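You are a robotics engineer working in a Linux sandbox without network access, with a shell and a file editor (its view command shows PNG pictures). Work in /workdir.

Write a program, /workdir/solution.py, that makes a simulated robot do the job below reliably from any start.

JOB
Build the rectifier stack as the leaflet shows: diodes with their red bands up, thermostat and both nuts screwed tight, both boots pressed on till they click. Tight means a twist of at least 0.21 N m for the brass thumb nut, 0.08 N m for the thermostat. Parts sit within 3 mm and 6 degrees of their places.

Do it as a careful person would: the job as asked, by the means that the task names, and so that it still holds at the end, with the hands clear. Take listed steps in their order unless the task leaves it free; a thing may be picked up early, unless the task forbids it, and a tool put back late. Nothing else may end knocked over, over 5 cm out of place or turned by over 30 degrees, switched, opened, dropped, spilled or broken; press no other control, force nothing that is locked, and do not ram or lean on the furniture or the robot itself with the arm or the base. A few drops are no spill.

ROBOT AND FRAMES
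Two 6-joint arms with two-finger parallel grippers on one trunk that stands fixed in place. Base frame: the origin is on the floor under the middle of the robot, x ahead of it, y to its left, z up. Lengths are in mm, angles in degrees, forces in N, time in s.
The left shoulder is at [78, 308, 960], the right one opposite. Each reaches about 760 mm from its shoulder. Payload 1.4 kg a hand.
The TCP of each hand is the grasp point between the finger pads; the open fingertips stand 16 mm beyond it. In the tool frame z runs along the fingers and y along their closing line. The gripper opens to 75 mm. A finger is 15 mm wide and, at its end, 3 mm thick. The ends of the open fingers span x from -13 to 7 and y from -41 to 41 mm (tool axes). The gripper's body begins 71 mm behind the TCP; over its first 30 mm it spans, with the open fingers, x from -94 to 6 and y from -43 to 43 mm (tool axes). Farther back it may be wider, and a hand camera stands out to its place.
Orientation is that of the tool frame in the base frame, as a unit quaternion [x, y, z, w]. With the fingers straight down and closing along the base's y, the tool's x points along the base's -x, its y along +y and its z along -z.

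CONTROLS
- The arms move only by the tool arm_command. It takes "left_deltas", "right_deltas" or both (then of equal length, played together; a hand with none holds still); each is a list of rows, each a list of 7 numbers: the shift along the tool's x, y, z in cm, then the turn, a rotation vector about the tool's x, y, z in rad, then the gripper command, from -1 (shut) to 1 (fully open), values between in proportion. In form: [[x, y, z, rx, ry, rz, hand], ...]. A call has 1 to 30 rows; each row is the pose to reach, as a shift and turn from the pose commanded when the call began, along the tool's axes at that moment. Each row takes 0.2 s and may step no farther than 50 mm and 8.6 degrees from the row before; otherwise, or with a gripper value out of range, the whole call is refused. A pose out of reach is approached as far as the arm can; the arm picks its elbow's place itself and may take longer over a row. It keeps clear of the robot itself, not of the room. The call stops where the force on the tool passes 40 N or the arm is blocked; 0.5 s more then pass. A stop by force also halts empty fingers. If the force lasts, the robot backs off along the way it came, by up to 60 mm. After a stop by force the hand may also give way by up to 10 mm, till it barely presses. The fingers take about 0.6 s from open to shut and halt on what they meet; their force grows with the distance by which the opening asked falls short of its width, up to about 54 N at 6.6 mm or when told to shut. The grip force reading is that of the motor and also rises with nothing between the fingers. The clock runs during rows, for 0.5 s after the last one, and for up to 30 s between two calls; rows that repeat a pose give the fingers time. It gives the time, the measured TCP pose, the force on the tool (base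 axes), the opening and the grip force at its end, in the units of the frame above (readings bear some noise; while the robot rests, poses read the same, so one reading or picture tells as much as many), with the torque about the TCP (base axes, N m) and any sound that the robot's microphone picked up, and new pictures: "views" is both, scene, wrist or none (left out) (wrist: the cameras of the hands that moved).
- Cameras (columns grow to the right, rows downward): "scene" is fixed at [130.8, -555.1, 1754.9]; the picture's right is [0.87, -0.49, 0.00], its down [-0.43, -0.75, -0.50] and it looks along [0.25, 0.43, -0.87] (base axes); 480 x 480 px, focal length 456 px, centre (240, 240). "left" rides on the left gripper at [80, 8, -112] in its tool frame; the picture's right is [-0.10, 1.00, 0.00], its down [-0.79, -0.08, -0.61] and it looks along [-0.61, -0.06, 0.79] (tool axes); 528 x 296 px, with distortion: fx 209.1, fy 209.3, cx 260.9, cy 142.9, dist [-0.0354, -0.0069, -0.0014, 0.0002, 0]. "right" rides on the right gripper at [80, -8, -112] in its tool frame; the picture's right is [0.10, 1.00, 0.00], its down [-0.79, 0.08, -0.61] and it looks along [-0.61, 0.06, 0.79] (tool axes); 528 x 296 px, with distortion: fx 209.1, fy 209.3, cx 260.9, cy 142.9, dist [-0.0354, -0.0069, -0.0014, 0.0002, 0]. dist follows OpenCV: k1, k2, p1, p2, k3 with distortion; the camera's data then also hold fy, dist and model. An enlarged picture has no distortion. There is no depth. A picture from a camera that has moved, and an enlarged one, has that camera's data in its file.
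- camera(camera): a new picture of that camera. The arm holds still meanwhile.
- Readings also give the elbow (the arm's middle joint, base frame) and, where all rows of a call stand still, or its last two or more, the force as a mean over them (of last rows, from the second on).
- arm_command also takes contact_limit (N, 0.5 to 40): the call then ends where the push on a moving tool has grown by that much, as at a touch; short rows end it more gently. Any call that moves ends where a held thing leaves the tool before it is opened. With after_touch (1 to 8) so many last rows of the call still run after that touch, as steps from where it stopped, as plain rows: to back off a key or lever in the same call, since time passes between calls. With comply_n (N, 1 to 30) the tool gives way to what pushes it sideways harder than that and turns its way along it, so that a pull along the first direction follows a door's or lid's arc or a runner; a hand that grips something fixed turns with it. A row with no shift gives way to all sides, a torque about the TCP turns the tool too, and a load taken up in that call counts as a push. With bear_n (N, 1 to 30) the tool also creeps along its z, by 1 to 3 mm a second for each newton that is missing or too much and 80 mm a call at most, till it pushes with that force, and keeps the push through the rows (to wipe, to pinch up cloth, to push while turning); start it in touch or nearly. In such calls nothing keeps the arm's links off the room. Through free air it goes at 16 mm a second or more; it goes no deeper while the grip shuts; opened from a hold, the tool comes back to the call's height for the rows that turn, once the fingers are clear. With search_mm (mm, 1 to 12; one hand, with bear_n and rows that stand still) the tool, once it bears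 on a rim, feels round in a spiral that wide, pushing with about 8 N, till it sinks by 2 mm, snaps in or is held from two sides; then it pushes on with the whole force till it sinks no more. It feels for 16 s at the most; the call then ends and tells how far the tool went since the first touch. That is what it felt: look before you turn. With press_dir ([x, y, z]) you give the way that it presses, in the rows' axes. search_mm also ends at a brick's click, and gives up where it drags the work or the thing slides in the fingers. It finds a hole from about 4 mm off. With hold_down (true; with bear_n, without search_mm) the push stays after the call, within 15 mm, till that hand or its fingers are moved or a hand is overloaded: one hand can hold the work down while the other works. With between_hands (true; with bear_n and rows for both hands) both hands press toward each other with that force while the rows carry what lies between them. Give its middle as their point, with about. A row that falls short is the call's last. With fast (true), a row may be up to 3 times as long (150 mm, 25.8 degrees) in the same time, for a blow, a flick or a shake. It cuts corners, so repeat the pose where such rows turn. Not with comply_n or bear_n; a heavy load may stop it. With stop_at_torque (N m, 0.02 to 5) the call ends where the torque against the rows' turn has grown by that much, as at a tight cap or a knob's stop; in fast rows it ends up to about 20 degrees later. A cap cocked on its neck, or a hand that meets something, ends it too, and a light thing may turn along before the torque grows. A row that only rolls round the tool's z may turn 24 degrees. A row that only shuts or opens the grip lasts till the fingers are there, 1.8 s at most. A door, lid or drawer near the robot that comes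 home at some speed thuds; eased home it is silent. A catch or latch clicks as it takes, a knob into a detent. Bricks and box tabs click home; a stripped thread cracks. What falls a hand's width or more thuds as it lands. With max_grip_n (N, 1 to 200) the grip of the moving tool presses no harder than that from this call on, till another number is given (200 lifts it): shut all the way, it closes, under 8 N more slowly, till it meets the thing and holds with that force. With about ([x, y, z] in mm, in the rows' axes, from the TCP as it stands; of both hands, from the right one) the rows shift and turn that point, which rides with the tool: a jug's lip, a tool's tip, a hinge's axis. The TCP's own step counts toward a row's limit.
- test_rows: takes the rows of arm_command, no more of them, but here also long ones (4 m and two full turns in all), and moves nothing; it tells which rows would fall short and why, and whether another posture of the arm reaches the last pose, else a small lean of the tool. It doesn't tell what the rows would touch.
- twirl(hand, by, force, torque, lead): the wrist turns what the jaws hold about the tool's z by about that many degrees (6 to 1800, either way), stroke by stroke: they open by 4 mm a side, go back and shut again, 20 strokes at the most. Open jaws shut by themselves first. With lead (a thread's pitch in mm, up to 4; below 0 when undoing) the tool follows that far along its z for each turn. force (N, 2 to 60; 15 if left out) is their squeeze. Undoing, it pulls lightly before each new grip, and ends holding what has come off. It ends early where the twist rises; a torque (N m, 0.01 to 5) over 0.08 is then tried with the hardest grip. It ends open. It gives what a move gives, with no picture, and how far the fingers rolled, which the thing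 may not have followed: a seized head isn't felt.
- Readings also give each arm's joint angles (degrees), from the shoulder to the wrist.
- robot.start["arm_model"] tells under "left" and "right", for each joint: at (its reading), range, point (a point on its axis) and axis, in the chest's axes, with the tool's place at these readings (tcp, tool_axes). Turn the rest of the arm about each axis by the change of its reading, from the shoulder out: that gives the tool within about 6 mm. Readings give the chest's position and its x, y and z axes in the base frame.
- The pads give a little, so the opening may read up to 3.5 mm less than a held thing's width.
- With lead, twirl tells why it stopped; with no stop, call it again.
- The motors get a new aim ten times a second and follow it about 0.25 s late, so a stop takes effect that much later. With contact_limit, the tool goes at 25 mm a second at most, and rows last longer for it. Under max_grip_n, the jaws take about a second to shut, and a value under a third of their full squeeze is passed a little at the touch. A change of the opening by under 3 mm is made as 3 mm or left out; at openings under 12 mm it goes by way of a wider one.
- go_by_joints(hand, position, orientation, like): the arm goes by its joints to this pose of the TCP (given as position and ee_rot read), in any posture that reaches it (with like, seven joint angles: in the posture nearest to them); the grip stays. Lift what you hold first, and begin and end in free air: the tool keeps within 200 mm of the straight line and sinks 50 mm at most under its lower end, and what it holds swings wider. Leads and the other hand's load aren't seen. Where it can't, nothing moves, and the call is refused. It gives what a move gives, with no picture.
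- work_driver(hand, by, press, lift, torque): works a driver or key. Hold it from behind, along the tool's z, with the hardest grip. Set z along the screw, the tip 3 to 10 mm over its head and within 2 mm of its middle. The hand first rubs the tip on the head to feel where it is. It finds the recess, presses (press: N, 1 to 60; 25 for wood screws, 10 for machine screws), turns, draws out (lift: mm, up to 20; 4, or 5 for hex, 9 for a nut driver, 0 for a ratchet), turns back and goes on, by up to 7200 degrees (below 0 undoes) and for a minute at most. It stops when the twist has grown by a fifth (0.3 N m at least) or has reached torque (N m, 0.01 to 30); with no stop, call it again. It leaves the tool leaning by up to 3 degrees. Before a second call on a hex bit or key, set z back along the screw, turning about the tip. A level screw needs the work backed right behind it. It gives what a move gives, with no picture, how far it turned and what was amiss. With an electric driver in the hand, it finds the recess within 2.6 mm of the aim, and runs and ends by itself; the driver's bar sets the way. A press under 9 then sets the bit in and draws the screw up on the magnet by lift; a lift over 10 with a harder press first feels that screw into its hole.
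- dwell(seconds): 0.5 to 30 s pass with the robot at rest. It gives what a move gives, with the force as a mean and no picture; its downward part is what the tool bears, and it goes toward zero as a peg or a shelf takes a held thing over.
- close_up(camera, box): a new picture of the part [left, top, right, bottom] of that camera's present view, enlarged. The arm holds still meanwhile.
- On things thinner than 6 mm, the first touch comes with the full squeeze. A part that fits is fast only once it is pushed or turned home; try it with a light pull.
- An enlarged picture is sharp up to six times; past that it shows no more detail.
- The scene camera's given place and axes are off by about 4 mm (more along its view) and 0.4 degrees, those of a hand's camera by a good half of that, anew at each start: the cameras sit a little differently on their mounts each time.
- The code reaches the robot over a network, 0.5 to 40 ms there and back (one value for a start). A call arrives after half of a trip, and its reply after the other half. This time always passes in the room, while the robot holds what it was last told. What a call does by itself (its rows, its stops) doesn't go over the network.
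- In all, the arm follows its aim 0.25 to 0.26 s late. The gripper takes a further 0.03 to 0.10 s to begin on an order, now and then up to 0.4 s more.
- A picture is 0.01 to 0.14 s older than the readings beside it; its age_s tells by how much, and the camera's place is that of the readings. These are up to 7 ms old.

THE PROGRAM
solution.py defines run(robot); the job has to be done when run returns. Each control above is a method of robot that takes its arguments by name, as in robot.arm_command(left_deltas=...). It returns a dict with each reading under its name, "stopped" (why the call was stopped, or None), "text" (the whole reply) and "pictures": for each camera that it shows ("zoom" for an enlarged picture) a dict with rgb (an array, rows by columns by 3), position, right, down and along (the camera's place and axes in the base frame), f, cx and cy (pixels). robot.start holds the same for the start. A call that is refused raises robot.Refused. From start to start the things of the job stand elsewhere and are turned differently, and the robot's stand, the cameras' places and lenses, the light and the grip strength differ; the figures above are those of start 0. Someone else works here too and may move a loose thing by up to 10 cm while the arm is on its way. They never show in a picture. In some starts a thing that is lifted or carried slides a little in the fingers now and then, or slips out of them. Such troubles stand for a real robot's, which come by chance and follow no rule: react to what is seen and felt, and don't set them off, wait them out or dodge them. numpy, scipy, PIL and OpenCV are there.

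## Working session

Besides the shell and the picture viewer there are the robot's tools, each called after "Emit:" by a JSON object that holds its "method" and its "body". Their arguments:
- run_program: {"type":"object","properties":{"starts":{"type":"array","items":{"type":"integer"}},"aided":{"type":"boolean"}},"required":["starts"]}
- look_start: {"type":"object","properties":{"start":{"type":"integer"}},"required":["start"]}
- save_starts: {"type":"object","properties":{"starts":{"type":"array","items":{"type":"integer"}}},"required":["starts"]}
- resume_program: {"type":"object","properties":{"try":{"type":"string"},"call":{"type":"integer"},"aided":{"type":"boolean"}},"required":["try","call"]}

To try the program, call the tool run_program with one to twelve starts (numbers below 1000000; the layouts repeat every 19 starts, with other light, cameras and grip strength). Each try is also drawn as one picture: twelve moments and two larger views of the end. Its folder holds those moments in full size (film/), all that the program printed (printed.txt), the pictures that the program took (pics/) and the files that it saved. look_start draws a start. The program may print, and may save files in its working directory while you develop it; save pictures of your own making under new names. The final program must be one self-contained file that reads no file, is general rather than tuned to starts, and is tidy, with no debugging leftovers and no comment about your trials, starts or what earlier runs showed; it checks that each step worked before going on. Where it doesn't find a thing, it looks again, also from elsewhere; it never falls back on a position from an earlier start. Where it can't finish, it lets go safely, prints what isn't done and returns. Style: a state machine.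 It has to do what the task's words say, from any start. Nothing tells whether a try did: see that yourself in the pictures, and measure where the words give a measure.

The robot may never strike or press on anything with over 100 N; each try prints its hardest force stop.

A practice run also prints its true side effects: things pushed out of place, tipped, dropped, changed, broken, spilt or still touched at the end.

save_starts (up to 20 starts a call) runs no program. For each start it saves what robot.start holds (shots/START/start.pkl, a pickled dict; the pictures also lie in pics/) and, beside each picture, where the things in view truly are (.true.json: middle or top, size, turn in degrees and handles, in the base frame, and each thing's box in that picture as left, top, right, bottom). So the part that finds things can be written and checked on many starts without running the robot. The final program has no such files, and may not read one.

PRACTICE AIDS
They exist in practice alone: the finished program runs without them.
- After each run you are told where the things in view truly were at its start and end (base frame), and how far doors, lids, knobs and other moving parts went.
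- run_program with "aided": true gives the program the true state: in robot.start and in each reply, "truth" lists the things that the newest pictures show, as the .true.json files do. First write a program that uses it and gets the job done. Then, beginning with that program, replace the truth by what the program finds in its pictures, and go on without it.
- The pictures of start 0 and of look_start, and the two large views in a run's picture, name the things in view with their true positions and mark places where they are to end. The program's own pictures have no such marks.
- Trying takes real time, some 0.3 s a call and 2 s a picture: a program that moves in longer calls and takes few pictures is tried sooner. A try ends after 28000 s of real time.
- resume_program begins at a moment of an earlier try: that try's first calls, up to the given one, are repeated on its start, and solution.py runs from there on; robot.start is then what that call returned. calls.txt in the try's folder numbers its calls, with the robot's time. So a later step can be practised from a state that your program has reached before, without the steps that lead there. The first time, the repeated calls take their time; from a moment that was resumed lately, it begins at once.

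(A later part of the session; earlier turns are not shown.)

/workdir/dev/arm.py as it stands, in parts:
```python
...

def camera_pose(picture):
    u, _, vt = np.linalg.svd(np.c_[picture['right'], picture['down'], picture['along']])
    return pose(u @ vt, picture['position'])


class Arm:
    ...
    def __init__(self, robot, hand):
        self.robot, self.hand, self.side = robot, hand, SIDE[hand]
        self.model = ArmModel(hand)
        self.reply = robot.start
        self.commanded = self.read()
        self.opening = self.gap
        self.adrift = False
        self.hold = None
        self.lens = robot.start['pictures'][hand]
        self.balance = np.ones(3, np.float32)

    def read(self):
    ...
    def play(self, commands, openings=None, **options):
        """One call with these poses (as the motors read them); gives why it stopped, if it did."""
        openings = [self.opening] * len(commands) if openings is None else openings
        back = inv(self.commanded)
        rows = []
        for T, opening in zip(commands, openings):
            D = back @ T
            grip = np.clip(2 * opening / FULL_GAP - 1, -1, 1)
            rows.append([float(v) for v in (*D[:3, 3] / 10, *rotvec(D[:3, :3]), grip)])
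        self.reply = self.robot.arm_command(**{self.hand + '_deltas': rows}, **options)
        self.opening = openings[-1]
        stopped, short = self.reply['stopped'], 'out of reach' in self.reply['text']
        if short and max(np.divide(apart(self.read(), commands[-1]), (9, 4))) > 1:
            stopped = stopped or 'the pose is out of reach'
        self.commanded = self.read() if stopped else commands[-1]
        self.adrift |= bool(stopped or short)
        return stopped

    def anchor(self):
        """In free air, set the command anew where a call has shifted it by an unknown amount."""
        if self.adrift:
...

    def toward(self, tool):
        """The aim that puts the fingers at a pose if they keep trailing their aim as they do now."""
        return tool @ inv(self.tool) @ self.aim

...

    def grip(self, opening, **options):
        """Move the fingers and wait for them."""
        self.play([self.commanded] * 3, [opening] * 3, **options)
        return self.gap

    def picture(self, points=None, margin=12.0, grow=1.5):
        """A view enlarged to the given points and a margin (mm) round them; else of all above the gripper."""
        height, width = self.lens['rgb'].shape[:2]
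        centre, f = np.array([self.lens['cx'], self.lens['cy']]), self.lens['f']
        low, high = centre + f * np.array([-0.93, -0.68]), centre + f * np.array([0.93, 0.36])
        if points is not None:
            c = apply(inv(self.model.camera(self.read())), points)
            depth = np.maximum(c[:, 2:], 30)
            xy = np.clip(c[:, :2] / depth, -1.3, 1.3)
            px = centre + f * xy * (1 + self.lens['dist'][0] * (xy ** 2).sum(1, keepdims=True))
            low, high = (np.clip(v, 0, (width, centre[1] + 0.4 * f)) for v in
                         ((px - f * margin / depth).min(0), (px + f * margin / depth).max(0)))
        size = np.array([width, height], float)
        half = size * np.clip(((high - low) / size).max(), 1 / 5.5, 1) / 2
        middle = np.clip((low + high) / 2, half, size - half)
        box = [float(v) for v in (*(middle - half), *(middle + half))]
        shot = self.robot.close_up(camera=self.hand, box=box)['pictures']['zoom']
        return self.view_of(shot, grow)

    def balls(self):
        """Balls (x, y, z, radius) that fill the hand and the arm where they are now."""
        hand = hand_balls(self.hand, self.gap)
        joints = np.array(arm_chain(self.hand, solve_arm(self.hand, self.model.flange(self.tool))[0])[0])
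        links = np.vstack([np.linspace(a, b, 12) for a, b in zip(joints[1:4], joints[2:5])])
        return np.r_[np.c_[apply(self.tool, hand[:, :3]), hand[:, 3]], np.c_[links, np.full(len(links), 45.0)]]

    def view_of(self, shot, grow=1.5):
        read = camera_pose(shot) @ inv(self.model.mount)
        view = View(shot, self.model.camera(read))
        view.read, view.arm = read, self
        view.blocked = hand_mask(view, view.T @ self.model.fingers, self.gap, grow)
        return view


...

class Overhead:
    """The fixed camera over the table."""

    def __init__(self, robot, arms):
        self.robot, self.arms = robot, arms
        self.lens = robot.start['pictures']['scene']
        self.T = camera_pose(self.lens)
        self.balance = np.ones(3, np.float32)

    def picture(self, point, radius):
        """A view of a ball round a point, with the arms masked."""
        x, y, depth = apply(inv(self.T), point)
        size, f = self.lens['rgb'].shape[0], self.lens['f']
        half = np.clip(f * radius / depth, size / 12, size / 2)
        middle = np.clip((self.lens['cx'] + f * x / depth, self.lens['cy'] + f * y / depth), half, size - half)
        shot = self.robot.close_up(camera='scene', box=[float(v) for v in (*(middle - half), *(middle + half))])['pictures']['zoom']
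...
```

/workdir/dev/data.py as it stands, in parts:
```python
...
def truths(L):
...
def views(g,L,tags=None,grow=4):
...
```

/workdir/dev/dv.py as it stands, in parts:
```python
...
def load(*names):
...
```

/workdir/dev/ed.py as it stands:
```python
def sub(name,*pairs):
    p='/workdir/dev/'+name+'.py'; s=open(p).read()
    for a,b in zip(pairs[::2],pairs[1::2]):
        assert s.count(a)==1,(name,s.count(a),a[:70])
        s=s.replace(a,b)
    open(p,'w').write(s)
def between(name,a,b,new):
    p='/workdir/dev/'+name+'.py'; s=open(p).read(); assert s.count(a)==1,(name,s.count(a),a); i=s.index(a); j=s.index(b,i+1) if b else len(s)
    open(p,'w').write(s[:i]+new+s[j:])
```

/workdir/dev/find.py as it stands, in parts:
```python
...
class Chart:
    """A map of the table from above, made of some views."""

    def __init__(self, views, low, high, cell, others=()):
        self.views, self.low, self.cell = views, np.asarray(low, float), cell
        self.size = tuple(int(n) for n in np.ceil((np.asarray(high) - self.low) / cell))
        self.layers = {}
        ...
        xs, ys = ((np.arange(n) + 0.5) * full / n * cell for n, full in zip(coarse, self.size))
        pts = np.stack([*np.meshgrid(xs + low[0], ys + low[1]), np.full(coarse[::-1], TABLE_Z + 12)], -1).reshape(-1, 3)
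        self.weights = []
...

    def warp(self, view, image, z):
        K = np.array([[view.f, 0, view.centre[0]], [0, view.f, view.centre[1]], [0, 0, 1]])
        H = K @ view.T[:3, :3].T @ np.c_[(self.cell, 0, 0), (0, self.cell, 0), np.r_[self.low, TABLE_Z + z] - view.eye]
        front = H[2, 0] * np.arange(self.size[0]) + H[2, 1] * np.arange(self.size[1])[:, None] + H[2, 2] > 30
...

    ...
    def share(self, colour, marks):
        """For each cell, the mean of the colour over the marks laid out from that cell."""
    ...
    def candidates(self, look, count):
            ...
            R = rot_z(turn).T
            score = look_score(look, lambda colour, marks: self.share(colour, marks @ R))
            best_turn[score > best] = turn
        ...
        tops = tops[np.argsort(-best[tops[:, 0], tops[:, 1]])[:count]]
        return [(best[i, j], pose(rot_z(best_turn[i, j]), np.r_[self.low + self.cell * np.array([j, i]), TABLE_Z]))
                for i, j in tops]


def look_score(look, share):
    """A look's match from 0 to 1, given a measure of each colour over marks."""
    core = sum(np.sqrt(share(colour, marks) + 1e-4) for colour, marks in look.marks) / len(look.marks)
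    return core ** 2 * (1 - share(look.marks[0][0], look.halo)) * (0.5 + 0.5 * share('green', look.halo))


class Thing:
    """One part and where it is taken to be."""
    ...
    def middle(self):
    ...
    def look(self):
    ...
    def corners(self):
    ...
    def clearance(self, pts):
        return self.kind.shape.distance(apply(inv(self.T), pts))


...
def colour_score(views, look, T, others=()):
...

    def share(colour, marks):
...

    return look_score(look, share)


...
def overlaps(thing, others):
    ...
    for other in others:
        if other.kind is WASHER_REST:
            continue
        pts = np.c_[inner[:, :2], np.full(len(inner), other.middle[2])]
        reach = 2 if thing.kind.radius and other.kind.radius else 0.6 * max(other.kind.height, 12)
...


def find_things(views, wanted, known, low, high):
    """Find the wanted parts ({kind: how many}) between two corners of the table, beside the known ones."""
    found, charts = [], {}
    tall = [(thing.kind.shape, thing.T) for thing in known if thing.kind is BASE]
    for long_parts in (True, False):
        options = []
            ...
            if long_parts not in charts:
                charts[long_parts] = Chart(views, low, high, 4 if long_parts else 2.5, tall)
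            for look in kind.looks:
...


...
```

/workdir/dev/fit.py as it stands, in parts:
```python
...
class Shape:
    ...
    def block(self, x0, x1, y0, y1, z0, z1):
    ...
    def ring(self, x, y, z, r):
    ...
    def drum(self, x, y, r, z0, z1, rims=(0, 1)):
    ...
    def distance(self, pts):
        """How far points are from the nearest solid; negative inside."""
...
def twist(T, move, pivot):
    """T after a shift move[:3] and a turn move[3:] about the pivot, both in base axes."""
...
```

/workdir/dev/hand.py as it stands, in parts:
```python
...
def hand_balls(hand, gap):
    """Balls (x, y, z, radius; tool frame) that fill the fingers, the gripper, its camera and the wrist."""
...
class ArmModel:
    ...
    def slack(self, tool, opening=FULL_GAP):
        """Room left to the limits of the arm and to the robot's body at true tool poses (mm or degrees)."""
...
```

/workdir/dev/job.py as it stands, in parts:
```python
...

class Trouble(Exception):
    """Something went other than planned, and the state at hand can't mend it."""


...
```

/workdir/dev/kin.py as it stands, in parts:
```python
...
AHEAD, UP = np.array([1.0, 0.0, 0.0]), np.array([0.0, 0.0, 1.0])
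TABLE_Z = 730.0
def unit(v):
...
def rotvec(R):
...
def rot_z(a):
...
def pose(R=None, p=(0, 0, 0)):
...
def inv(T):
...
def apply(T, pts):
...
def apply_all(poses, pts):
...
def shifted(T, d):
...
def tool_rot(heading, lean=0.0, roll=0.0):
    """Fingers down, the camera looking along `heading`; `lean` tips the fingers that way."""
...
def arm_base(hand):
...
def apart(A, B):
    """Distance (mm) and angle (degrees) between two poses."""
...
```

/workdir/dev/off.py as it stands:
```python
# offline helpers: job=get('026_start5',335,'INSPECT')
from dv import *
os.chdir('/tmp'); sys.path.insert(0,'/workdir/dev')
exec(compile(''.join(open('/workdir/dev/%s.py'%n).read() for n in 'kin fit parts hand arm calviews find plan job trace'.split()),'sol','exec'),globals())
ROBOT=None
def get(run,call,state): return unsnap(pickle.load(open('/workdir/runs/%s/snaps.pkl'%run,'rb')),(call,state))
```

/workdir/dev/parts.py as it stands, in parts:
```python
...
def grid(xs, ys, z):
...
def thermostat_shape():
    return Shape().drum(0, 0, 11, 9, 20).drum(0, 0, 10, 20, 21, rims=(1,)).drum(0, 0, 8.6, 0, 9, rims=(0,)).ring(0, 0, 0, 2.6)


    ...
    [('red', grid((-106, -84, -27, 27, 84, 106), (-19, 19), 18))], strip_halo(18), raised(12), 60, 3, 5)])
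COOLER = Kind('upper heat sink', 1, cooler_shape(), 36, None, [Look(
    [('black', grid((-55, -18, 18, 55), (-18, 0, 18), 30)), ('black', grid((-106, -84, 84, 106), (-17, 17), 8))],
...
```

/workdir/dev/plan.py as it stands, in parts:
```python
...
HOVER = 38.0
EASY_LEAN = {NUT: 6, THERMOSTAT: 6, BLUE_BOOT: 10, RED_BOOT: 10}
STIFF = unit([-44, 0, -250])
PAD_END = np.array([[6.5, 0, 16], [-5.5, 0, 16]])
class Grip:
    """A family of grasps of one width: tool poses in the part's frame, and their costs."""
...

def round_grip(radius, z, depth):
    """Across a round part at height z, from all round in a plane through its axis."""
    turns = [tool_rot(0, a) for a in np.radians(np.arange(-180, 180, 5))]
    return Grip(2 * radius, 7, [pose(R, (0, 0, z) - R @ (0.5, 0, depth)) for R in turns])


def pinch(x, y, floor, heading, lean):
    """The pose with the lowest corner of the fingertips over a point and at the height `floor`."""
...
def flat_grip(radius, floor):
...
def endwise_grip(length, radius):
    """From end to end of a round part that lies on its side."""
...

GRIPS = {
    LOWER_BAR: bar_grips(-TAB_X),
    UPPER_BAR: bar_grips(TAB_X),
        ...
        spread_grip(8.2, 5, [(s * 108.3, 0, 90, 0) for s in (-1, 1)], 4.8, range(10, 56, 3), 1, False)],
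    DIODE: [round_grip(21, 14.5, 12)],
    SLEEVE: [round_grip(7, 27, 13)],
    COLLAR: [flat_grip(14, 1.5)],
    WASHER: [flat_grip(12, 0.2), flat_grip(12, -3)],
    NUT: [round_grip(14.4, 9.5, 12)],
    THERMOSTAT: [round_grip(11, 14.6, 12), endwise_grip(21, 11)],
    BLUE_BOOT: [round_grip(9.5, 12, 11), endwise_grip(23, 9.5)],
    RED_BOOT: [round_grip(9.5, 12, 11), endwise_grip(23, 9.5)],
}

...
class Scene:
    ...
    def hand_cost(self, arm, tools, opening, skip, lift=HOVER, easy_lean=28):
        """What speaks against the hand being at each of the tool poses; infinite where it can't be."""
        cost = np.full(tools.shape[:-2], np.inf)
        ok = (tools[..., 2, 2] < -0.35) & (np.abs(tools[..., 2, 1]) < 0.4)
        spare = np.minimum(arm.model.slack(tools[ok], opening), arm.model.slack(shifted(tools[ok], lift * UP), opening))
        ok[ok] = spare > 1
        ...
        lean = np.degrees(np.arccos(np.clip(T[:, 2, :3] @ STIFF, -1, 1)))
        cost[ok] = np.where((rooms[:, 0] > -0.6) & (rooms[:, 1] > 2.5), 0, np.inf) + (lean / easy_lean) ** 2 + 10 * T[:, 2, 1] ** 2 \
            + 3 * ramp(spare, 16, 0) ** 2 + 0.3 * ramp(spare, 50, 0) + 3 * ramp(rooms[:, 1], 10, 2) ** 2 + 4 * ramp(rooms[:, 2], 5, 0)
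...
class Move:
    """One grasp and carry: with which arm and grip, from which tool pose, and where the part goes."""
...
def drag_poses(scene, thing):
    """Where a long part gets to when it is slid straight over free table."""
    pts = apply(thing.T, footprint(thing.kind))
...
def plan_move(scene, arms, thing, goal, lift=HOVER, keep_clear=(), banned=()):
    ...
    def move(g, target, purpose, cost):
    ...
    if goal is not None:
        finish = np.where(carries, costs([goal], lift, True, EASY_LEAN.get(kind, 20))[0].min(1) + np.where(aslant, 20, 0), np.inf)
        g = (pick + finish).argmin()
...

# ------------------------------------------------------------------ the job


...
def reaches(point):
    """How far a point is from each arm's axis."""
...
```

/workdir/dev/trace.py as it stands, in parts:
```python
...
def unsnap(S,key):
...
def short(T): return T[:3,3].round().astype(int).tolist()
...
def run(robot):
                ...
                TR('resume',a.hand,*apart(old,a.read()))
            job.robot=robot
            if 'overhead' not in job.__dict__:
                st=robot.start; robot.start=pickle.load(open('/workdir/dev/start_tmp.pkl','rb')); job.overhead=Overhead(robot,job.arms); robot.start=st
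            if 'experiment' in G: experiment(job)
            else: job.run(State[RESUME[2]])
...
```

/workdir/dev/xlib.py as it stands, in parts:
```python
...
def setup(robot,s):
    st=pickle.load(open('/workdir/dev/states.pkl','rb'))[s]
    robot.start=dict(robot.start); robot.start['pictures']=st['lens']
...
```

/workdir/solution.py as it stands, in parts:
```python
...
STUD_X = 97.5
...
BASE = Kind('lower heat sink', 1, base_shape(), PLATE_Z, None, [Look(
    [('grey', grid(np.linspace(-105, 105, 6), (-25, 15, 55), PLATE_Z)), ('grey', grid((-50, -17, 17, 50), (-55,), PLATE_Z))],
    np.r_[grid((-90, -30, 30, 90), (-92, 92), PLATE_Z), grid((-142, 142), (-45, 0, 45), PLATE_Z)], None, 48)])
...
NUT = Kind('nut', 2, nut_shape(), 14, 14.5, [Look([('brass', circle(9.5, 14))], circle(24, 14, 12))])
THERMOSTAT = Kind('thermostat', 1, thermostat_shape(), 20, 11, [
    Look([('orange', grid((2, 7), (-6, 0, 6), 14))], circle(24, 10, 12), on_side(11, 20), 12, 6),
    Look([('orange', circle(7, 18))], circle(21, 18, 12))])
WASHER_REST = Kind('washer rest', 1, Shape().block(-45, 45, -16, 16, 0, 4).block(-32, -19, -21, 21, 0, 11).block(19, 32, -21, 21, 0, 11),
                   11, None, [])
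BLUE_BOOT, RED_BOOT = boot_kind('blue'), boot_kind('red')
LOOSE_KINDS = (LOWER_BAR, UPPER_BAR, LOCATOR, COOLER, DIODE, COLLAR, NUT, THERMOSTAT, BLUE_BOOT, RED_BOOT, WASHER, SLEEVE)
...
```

```bash
cd /workdir/dev; cat > q.py <<'E'
exec(open('/workdir/dev/off.py').read())
np.set_printoptions(precision=1,suppress=True,linewidth=200)
for run in('029_start60','029_start57','029_start58'):
  S=pickle.load(open('/workdir/runs/%s/snaps.pkl'%run,'rb')); key=[k for k in S if k[1]=='SITE_BASE'][0]; j=unsnap(S,key)
  for a in j.arms:
    print(run,a.hand,a.model.x[:6])
    for h in (6,20):
      res=[]
      for gap in (0,):
        b=hand_balls(a.hand,gap)
        O=[(l,s) for l in range(30,80,2) for s in range(-120,121,5)]
        R=np.array([tool_rot(0,np.radians(l))@rot_z(np.radians(s)) for l,s in O])
        low=(apply_all(pose(R),b[:,:3])[...,2]-b[:,3]); tip=b[:,2]>12; body=b[:,2]<-30
        z0=TABLE_Z+h-low[:,tip].min(1); ok=(z0+low[:,body].min(1))>TABLE_Z+3
        for r in range(800,600,-2):
            T=pose(R,np.c_[np.full(len(R),60+r)-16*R[:,0,2],np.full(len(R),300*a.side),z0]); sl=a.model.slack(T,gap); g=ok&(sl>1)
            if g.any(): print('   h',h,'r',r,[O[i] for i in np.flatnonzero(g)][:4]); break
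E
python3 q.py; python3 - <<'E'
import pickle,numpy as np
L=pickle.load(open('/workdir/dev/truths.pkl','rb'))
print(type(L), list(L.items())[0][1][:1] if isinstance(L,dict) else L[0])
E
```

```text
029_start60 left [-0.5  0.   0.6  1.9 -0.6 -2.4]
   h 6 r 760 [(72, 65)]
   h 20 r 766 [(76, 60), (76, 65), (76, 70), (78, 65)]
029_start60 right [ 0.1 -0.1  0.1 -0.3 -1.5 -1.2]
   h 6 r 754 [(70, -75), (70, -70), (70, -65), (70, 75)]
   h 20 r 760 [(72, -95), (74, -90), (74, -85), (74, -80)]
029_start57 left [ 0.6  0.3 -0.1 -1.4 -1.1 -1.5]
   h 6 r 754 [(70, -75), (70, 70), (70, 75), (72, 65)]
   h 20 r 760 [(74, -80), (74, -75), (74, -70), (74, 60)]
029_start57 right [-0.2 -0.4 -0.1  3.3  2.8  0. ]
   h 6 r 762 [(70, -75), (72, -65)]
   h 20 r 768 [(76, -80), (76, -75), (76, -70), (76, -65)]
029_start58 left [-0.2  0.4  0.1  2.  -0.2 -1.8]
   h 6 r 756 [(72, 65)]
   h 20 r 762 [(76, -75), (76, 60), (76, 65), (76, 70)]
029_start58 right [-0.1 -0.2  0.5  1.  -0.1 -0.8]
   h 6 r 758 [(72, -65)]
   h 20 r 764 [(78, -65)]
<class 'dict'> [{'name': 'lower heat sink', 'centre': [509.0, 70.0, 785.0], 'size': [240.0, 140.0, 110.0], 'yaw': -99.0, 'tilt': 0, 'foot_top_z': [730.0, 840.0]}]
```

```bash
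cd /workdir/dev; cat t_plan.py fake.py | head -70
```

```text
from data import *
import time
load('kin','fit','parts','hand','arm','find','plan')
S=pickle.load(open('states.pkl','rb')); K={k.name:k for k in LOOSE_KINDS+(BASE,)}
def world(s):
    sc=Scene(); sc.things=[Thing(K[n],T) for n,T in S[s]['things']]; sc.open_mat=S[s]['mat']; sc.add_washer_rest(); arms=[]
    for h in SIDE:
        a=Dummy(); a.hand=h; a.side=SIDE[h]; a.model=ArmModel(h); a.model.x=S[s]['x'][h]; a.model.fingers=S[s]['fingers'][h]@pose(None,(-.9,0,2.3)); arms.append(a)
    return sc,arms
def lean(T): return np.degrees(np.arccos(-np.clip(T[2,2],-1,1)))*np.sign(-T[2,0])
def dry(sc,arms):
    out=[]
    for k in range(10):
        pull,way,block=plan_tow(sc,arms)
        if pull is None: break
        for t in block:
            m=plan_move(sc,arms,t,None,keep_clear=[Thing(BASE,T) for T in way])
            out.append('clear '+t.kind.name[:4]+('' if m else 'FAIL'))
            if m: t.T=settled(t.kind,m.target)
        sc.base.T=towed(sc.base.T,*pull)[-1]; out.append('tow%+d%s'%(pull[0],pull[1][:2].astype(int).tolist()))
    out.append('at %s %d c%.0f'%(sc.base.T[:2,3].astype(int).tolist(),np.degrees(np.arctan2(*sc.base.T[1::-1,0])),site_cost(sc.base.T,far_approaches(sc,arms))))
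    for kind,place in STEPS:
        c=[t for t in sc.of(kind) if not t.built]
        if not c: out.append(kind.name+':missing'); continue
        goal=sc.base.T@place; t=min(c,key=lambda t:np.linalg.norm(t.T[:2,3]-goal[:2,3])); o=''
        for k in range(6):
            m=plan_move(sc,arms,t,goal,entry_rise(kind,place)+14)
            if m is None: o+='FAIL(r%d)'%min(np.linalg.norm(t.middle[:2]-arm_base(h)[:2]) for h in SIDE); break
            o+='%s%s%d%s '%(m.purpose[0],m.arm.hand[0].upper(),lean(m.tool),'' if m.grip.width in(54,50,2*kind.shape.drums[0][2] if kind.radius else 0) else 'w%d'%m.grip.width); t.T=settled(kind,m.target)
            if m.purpose=='build': break
        if o.count(' ')>1 or 'FAIL' in o or m.cost>6: out.append('%s:%s'%(''.join(w[:3] for w in kind.name.split()),o.strip()))
        t.T=goal; t.built=True
    return out
if __name__=='__main__':
  for s in map(int,sys.argv[1:]):
    sc,arms=world(s); t0=time.process_time(); print(s,' | '.join(dry(sc,arms)),'%.0fs'%(time.process_time()-t0),flush=True)
# kinematic stand-in: checks rows and limits, returns blank pictures
import pickle,numpy as np
class Fake:
    class Refused(Exception): pass
    def __init__(s,g,start,truth=None):
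        s.g=g; s.start=dict(pickle.load(open(f'/workdir/shots/{start}/start.pkl','rb')))
        import json; d=json.load(open(f'/workdir/shots/{start}/pics/000_scene.true.json')); s.start['truth']=d if isinstance(d,list) else d['things']
        s.st=dict(s.start); s.n=0
        s.T={h:g['pose'](g['Rotation'].from_quat(s.st[h+'_ee_rot']).as_matrix(),s.st[h+'_position']) for h in g['SIDE']}
    def arm_command(s,**k):
        g=s.g; s.n+=1
        for h in g['SIDE']:
            if h+'_deltas' not in k: continue
            rows=k[h+'_deltas']; assert len(rows)<=30; last=s.T[h]
            for r in rows:
                T=s.T[h]@g['pose'](g['rot'](r[3:6]),np.array(r[:3])*10); d,a=g['apart'](last,T); assert d<50 and a<8.6,(d,a); last=T
                if g['slack'](h,T)<0 or T[2,3]<860: print('limit',h,T[:3,3].round(),g['slack'](h,T))
            s.T[h]=T; s.st[h+'_position']=T[:3,3].tolist(); s.st[h+'_ee_rot']=g['Rotation'].from_matrix(T[:3,:3]).as_quat().tolist(); s.st[h+'_finger_gap']=(r[6]+1)*37.5
        return dict(s.st)
    def close_up(s,camera,box):
        C=s.T[camera]@s.g['camera_mount'](camera); k=528/(box[2]-box[0]); s.n+=1
        return dict(pictures=dict(zoom=dict(rgb=np.zeros((296,528,3),'u1'),position=C[:3,3],right=C[:3,0],down=C[:3,1],along=C[:3,2],f=209*k,cx=(260.9-box[0])*k,cy=(142.9-box[1])*k)))
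```

```bash
cd /workdir/dev; cat > q.py <<'E'
exec(open('/workdir/dev/off.py').read())
S=pickle.load(open('/workdir/dev/states.pkl','rb')); K={k.name:k for k in LOOSE_KINDS+(BASE,)}
for s in range(19):
    o=[]
    for n,T in S[s]['things']:
        t=Thing(K[n],T); r=min(reaches(t.middle))
        if t.kind.radius is None:
            if r>640: o.append('%s r%d ends %s'%(n,r,[int(min(reaches(apply(T,[x,0,0])))) for x in(-108,108)]))
        elif r>625 or t.middle[0]<200: o.append('%s%s r%d %s'%(n,' lying'*bool(t.lying),r,short(T)[:2] if t.middle[0]<200 else ''))
    print(s,'; '.join(o).replace('upper heat sink','cooler').replace('lower heat sink','BASE'))
E
python3 q.py
```

```text
0 locator r665 ends [679, 621]; cooler r728 ends [621, 836]; nut r646 ; thermostat lying r664 
1 sleeve r700 
2 cooler r698 ends [712, 701]; locator r647 ends [641, 623]; collar r647 ; nut r670 
3 locator r705 ends [696, 678]; cooler r666 ends [685, 664]
4 cooler r738 ends [788, 701]; sleeve r276 [177, 49]; blue boot lying r322 [203, 602]
5 blue boot lying r293 [175, 20]
6 locator r673 ends [712, 651]; cooler r698 ends [683, 728]; nut r676 ; collar r663 ; sleeve r720 ; blue boot lying r657 
7 locator r668 ends [636, 664]; cooler r703 ends [675, 746]
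8 locator r651 ends [664, 631]; nut r671 
9 locator r646 ends [621, 615]; cooler r723 ends [615, 830]; red boot lying r673 ; collar r647 
10 cooler r646 ends [696, 610]
11 locator r643 ends [648, 600]; cooler r697 ends [704, 706]
12 
13 cooler r700 ends [730, 685]; upper bar r683 ends [599, 773]; collar r741 ; blue boot lying r629 
14 cooler r702 ends [806, 599]; thermostat r697 
15 cooler r718 ends [794, 651]; washer r629 
16 cooler r686 ends [722, 665]; washer r663 
17 cooler r690 ends [659, 735]; collar r645 ; collar r659 ; thermostat lying r673 
18 cooler r677 ends [733, 635]
```

```bash
cd /workdir/dev; cp arm.py arm_overhead.py; cp job.py job_v1.py; python3 - <<'E'
exec(open('/workdir/dev/ed.py').read())
between('arm','\n\nclass Overhead:',None,'')
between('arm','    def balls(self):','    def view_of','')
sub('arm','''def camera_pose(picture):
    u, _, vt = np.linalg.svd(np.c_[picture['right'], picture['down'], picture['along']])
    return pose(u @ vt, picture['position'])
''','''class Trouble(Exception):
    """Something went other than planned, and the state at hand can't mend it."""
''',
'''        return self.view_of(shot, grow)

    def view_of(self, shot, grow=1.5):
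        read = camera_pose(shot) @ inv(self.model.mount)
''','''        u, _, vt = np.linalg.svd(np.c_[shot['right'], shot['down'], shot['along']])
        read = pose(u @ vt, shot['position']) @ inv(self.model.mount)
''',
'''        self.hold = None
''','''        self.hold = None
        self.lags = []
''',
'''        self.adrift |= bool(stopped or short)
        return stopped
''','''        self.adrift |= bool(stopped or short)
        if stopped and 'left the tool' in stopped:
            raise Trouble('a part slipped out of the fingers')
        return stopped
''')
between('arm','    def toward(self, tool):','    def grip(','''    def note_lag(self):
        """In free air, note how far the fingers have come to rest from their aim."""
        tool, aim = self.tool, self.aim
        self.lags = self.lags[-3:] + [np.r_[tool[:3, 3] - aim[:3, 3], rotvec(tool[:3, :3] @ aim[:3, :3].T)]]

    def toward(self, tool):
        """The aim that puts the fingers at a pose if they trail it as they have lately."""
        return twist(tool, -np.mean(self.lags, 0), tool[:3, 3])

''')
# ---- find
sub('find','''    def __init__(self, views, low, high, cell, others=()):
        self.views, self.low, self.cell = views, np.asarray(low, float), cell
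''','''    def __init__(self, views, low, high, cell, others=(), floor=TABLE_Z):
        self.views, self.low, self.cell, self.floor = views, np.asarray(low, float), cell, floor
''','"""A map of the table from above, made of some views."""','"""A map from above of the table, or of a floor higher up, made of some views."""',
'np.full(coarse[::-1], TABLE_Z + 12)]','np.full(coarse[::-1], floor + 12)]','np.r_[self.low, TABLE_Z + z]','np.r_[self.low, self.floor + z]',
'self.share(colour, marks @ R))','self.share(colour, marks @ R), self.floor)','np.array([j, i]), TABLE_Z]','np.array([j, i]), self.floor]',
'def look_score(look, share):','def look_score(look, share, floor):',
'''    return core ** 2 * (1 - share(look.marks[0][0], look.halo)) * (0.5 + 0.5 * share('green', look.halo))
''','''    ground = 0.5 + 0.5 * share('green', look.halo) if floor < TABLE_Z + 25 else 0.9
    return core ** 2 * (1 - share(look.marks[0][0], look.halo)) * ground
''','    return look_score(look, share)\n','    return look_score(look, share, frame[2, 3])\n',
'''        return self.kind.shape.distance(apply(inv(self.T), pts))
''','''        """How far points are from the part and from the space under it."""
        local = apply(inv(self.T), pts)
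        if self.kind.radius is None:
            local[..., 2] = np.maximum(local[..., 2], 2)
        return self.kind.shape.distance(local)
''',
'''        if other.kind is WASHER_REST:
            continue
''','''        if other.kind is WASHER_REST or thing.middle[2] > max(other.middle[2] + other.kind.height / 2, TABLE_Z + 40):
            continue
''',
'''def find_things(views, wanted, known, low, high):
    """Find the wanted parts ({kind: how many}) between two corners of the table, beside the known ones."""
    found, charts = [], {}
    tall = [(thing.kind.shape, thing.T) for thing in known if thing.kind is BASE]
''','''def find_things(views, wanted, known, low, high, floor=TABLE_Z):
    """Find the wanted parts ({kind: how many}) that rest on a floor between two corners, beside the known ones."""
    found, charts = [], {}
    tall = [(thing.kind.shape, thing.T) for thing in known if thing.kind is BASE or thing.built]
''','4 if long_parts else 2.5, tall)','4 if long_parts else 2.5, tall, floor)')
sub('parts','''.drum(0, 0, 8.6, 0, 9, rims=(0,)).ring(0, 0, 0, 2.6)''','''.drum(0, 0, 8.6, 0, 9, rims=(0,)).ring(0, 0, 0, 2.6) \\
        .block(-5, 5, -5, 5, 21, 27)''')
# ---- plan
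sub('plan','''EASY_LEAN = {NUT: 6, THERMOSTAT: 6, BLUE_BOOT: 10, RED_BOOT: 10}
''','',
'''def round_grip(radius, z, depth):
    """Across a round part at height z, from all round in a plane through its axis."""
    turns = [tool_rot(0, a) for a in np.radians(np.arange(-180, 180, 5))]
    return Grip(2 * radius, 7, [pose(R, (0, 0, z) - R @ (0.5, 0, depth)) for R in turns])
''','''def round_grip(radius, *holds):
    """Across a round part, from all round in a plane through its axis.

    Each hold is a height on the axis and how far the fingertips reach past it; the first is the best.
    """
    turns = [tool_rot(0, a) for a in np.radians(np.arange(-180, 180, 5))]
    poses = [pose(R, (0, 0, z) - R @ (0.5, 0, 16 - past)) for z, past in holds for R in turns]
    return Grip(2 * radius, 7, poses, np.repeat(1.5 * np.arange(len(holds)), len(turns)))
''',
'round_grip(21, 14.5, 12)','round_grip(21, (14, 7), (15, 4))','round_grip(7, 27, 13)','round_grip(7, (26, 7), (29, 4))',
'[flat_grip(14, 1.5)]','[flat_grip(14, 0.8)]','round_grip(14.4, 9.5, 12)','round_grip(14.4, (9, 6), (9.5, 4))',
'round_grip(11, 14.6, 12), endwise_grip(21, 11)','round_grip(11, (14.6, 8), (14.6, 5)), endwise_grip(27, 11)',
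'    BLUE_BOOT: [round_grip(9.5, 12, 11), endwise_grip(23, 9.5)],\n    RED_BOOT: [round_grip(9.5, 12, 11), endwise_grip(23, 9.5)],\n',
'    BLUE_BOOT: [round_grip(9.5, (13, 7.5), (13, 5)), endwise_grip(23, 9.5)],\n    RED_BOOT: [round_grip(9.5, (13, 7.5), (13, 5)), endwise_grip(23, 9.5)],\n',
'''        ok = (tools[..., 2, 2] < -0.35) & (np.abs(tools[..., 2, 1]) < 0.4)
''','''        askew = np.abs(tools[..., 2, 1]) * (opening > 0)
        ok = (tools[..., 2, 2] < -0.25) & (askew < 0.4)
''','10 * T[:, 2, 1] ** 2','10 * askew[ok] ** 2',
'costs([goal], lift, True, EASY_LEAN.get(kind, 20))','costs([goal], lift, True, 20)',
'''    """Where a long part gets to when it is slid straight over free table."""''','''    """Where a part gets to when it is slid straight over free table."""''',
'''# ------------------------------------------------------------------ the job
''','''def plan_rake(scene, arms, thing):
    """How to draw a part nearer with a fingertip on its top, or in a hole of it; None if there is no way."""
    if thing.kind.radius:
        spots = [np.r_[thing.middle[:2], thing.corners[:, 2].max() - 0.5]]
    else:
        spots = apply(thing.T, grid((-STUD_X, STUD_X), (0,), thing.kind.shape.boxes[0][5] - 1.5))
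    targets, moves = drag_poses(scene, thing), []
    for arm in arms:
        balls = hand_balls(arm.hand, 0)
        for spot in spots:
            out = unit((spot - arm_base(arm.hand)) * (1, 1, 0))
            tools = pose(np.array([tool_rot(np.arctan2(out[1], out[0]) + turn, lean) @ rot_z(roll) for turn in (-0.25, 0, 0.25)
                                   for lean in np.radians(range(20, 76, 3)) for roll in np.radians(range(-100, 101, 10))]))
            low = apply_all(tools, balls[:, :3])[..., 2] - balls[:, 3]
            tools[:, :3, 3] = spot + 3 * out - 16 * tools[:, :3, 2] * (1, 1, 0) - low[:, balls[:, 2] > 12].min(1)[:, None] * UP
            costs = scene.hand_cost(arm, tools, 0, [thing], 25)
            costs[(thing.clearance(apply_all(tools, balls[:, :3])) - balls[:, 3])[:, balls[:, 2] < 0].min(1) < 0] = np.inf
            tool = tools[costs.argmin()]
            for target in targets:
                shift = target[:3, 3] - thing.T[:3, 3]
                if np.isfinite(costs.min()) and -unit(shift) @ out > 0.7 and np.linalg.norm(shift) < 90:
                    cost = costs.min() + shift @ out / 10 + scene.hand_cost(arm, shifted(tool, shift)[None], 0, [thing], 25)[0] / 4
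                    moves.append(Move(arm, FINGERTIP, tool, target, 'rake', cost))
    return min((move for move in moves if np.isfinite(move.cost)), key=lambda move: move.cost, default=None)


def plan_strokes(scene, arms, thing, seated, opening):
    """An arm, a grasp of a screw at its seat, and how many degrees the hand can turn either way from there."""
    grip, best = GRIPS[thing.kind][0], (np.inf, None, None, 0)
    angles = np.arange(0, 360, 5)
    for arm in arms:
        for lean in (10, 0, 20):
            G = min(grip.poses, key=lambda G: apart(G, pose(tool_rot(0, np.radians(lean))))[1])
            tools = np.array([seated @ pose(rot_z(a)) @ G for a in np.radians(angles)])
            costs = np.where(arm.model.slack(tools) > 8, scene.hand_cost(arm, tools, opening, [thing]), np.inf)
            for half in range(4, 16):
                means = np.mean([np.roll(costs, k) for k in range(-half, half + 1)], 0) + 40 / half + abs(lean - 10) / 10
                if means.min() < best[0]:
                    best = (means.min(), arm, tools[means.argmin()], 5 * half)
    return best[1:]


def plan_press(scene, arms, thing):
    """An arm and the pose in which its shut fingertips touch the top of a part."""
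    tools = np.array([thing.T @ pinch(0, 0, thing.kind.height, heading, lean) for heading in range(0, 360, 15) for lean in (0, 10, 20)])
    costs = np.array([scene.hand_cost(arm, shifted(tools, -8 * UP), 0, [thing], HOVER + 8, 8) for arm in arms])
    k, g = np.unravel_index(costs.argmin(), costs.shape)
    return (arms[k], tools[g]) if np.isfinite(costs[k, g]) else (None, None)


# ------------------------------------------------------------------ the job
''','''GRIPS = {
''','''FINGERTIP = Grip(0, 0, [], carries=False)
GRIPS = {
''')
sub('trace','''            job.robot=robot
            if 'overhead' not in job.__dict__:
                st=robot.start; robot.start=pickle.load(open('/workdir/dev/start_tmp.pkl','rb')); job.overhead=Overhead(robot,job.arms); robot.start=st
''','')
E
```

```text
(no output)
```

```bash
cd /workdir; wc dev/*.py; cat dev/mk.sh
```

```text
   167    891   7781 dev/arm.py
   207   1095   9679 dev/arm_overhead.py
    35     82   1572 dev/c1.py
    37    108   1675 dev/c2.py
    14     50    755 dev/c3.py
    36    143   2182 dev/c4.py
    27    203   1362 dev/calviews.py
    30    141   1667 dev/data.py
    45    126   3011 dev/dimfit.py
    18     43    954 dev/dv.py
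    12     27    886 dev/e1.py
    32    101   1619 dev/e2.py
    23     58   1382 dev/e3.py
    35     97   1588 dev/e4.py
    42    116   2170 dev/e5.py
    16     49    920 dev/e6.py
     9     25    429 dev/ed.py
    13     46    733 dev/exp.py
    45    152   2474 dev/exp_lib.py
    22     85   1521 dev/fake.py
   274   1700  13569 dev/find.py
   318   2046  14702 dev/fit.py
   203   1303   9475 dev/hand.py
   613   3188  28531 dev/job.py
   613   3188  28531 dev/job_v1.py
   141    709   4564 dev/kin.py
    19     44    825 dev/kin0.py
   123    515   3513 dev/kin_old.py
     7     33    505 dev/lg.py
    11     29    412 dev/logp.py
    18     42   1828 dev/m1.py
    11     39    834 dev/mkscene.py
    14     69    897 dev/mkstate.py
     6     29    399 dev/off.py
   146    943   6565 dev/parts.py
    12     72    464 dev/parts0.py
   557   3691  28006 dev/plan.py
    10     49    620 dev/q.py
    14     68    931 dev/rl.py
    13     49    771 dev/sheet.py
    16     69    813 dev/t1.py
    38    139   1914 dev/t2.py
     5     21    343 dev/t3.py
     6     27    213 dev/t4.py
    36    104   2133 dev/t5.py
    25     79   1537 dev/t6.py
     9     50    576 dev/t_base.py
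    20     80   1291 dev/t_body.py
    14     44    921 dev/t_body2.py
    14     44    910 dev/t_body3.py
    68    199   3903 dev/t_dims.py
    19     89   1245 dev/t_find.py
    37    133   2065 dev/t_fric.py
    22     71   1789 dev/t_fuse.py
    16     32    712 dev/t_kin.py
    17     80   1060 dev/t_lag.py
    22     66   1375 dev/t_lay.py
    13     40    670 dev/t_m2.py
    13     38    640 dev/t_map.py
    36    158   2251 dev/t_plan.py
   105    404   6138 dev/trace.py
    16     33    681 dev/x1.py
    16     34    780 dev/x10.py
    19     65   1453 dev/x11.py
    22     62   1544 dev/x2.py
    14     38    675 dev/x3.py
    19     55   1157 dev/x4.py
    15     48    957 dev/x5.py
    49    146   3262 dev/x6.py
    42    121   2757 dev/x7.py
    24     75   1874 dev/x8.py
    17     35    859 dev/x9.py
   113    369   7504 dev/xlib.py
  4905  24492 246304 total
#!/bin/bash
# mk.sh            -> traced solution;  mk.sh RUN CALL STATE -> traced, resuming;  mk.sh final -> plain
cd /workdir/dev; F="kin.py fit.py parts.py hand.py arm.py calviews.py find.py plan.py job.py"
if [ "$1" = final ]; then cat $F > ../solution.py; exit; fi
cat $F trace.py > ../solution.py
if [ -n "$1" ]; then echo "RESUME=('$(basename /workdir/runs/$1*)',$2,'$3')" >> ../solution.py; else echo "RESUME=None" >> ../solution.py; fi
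```

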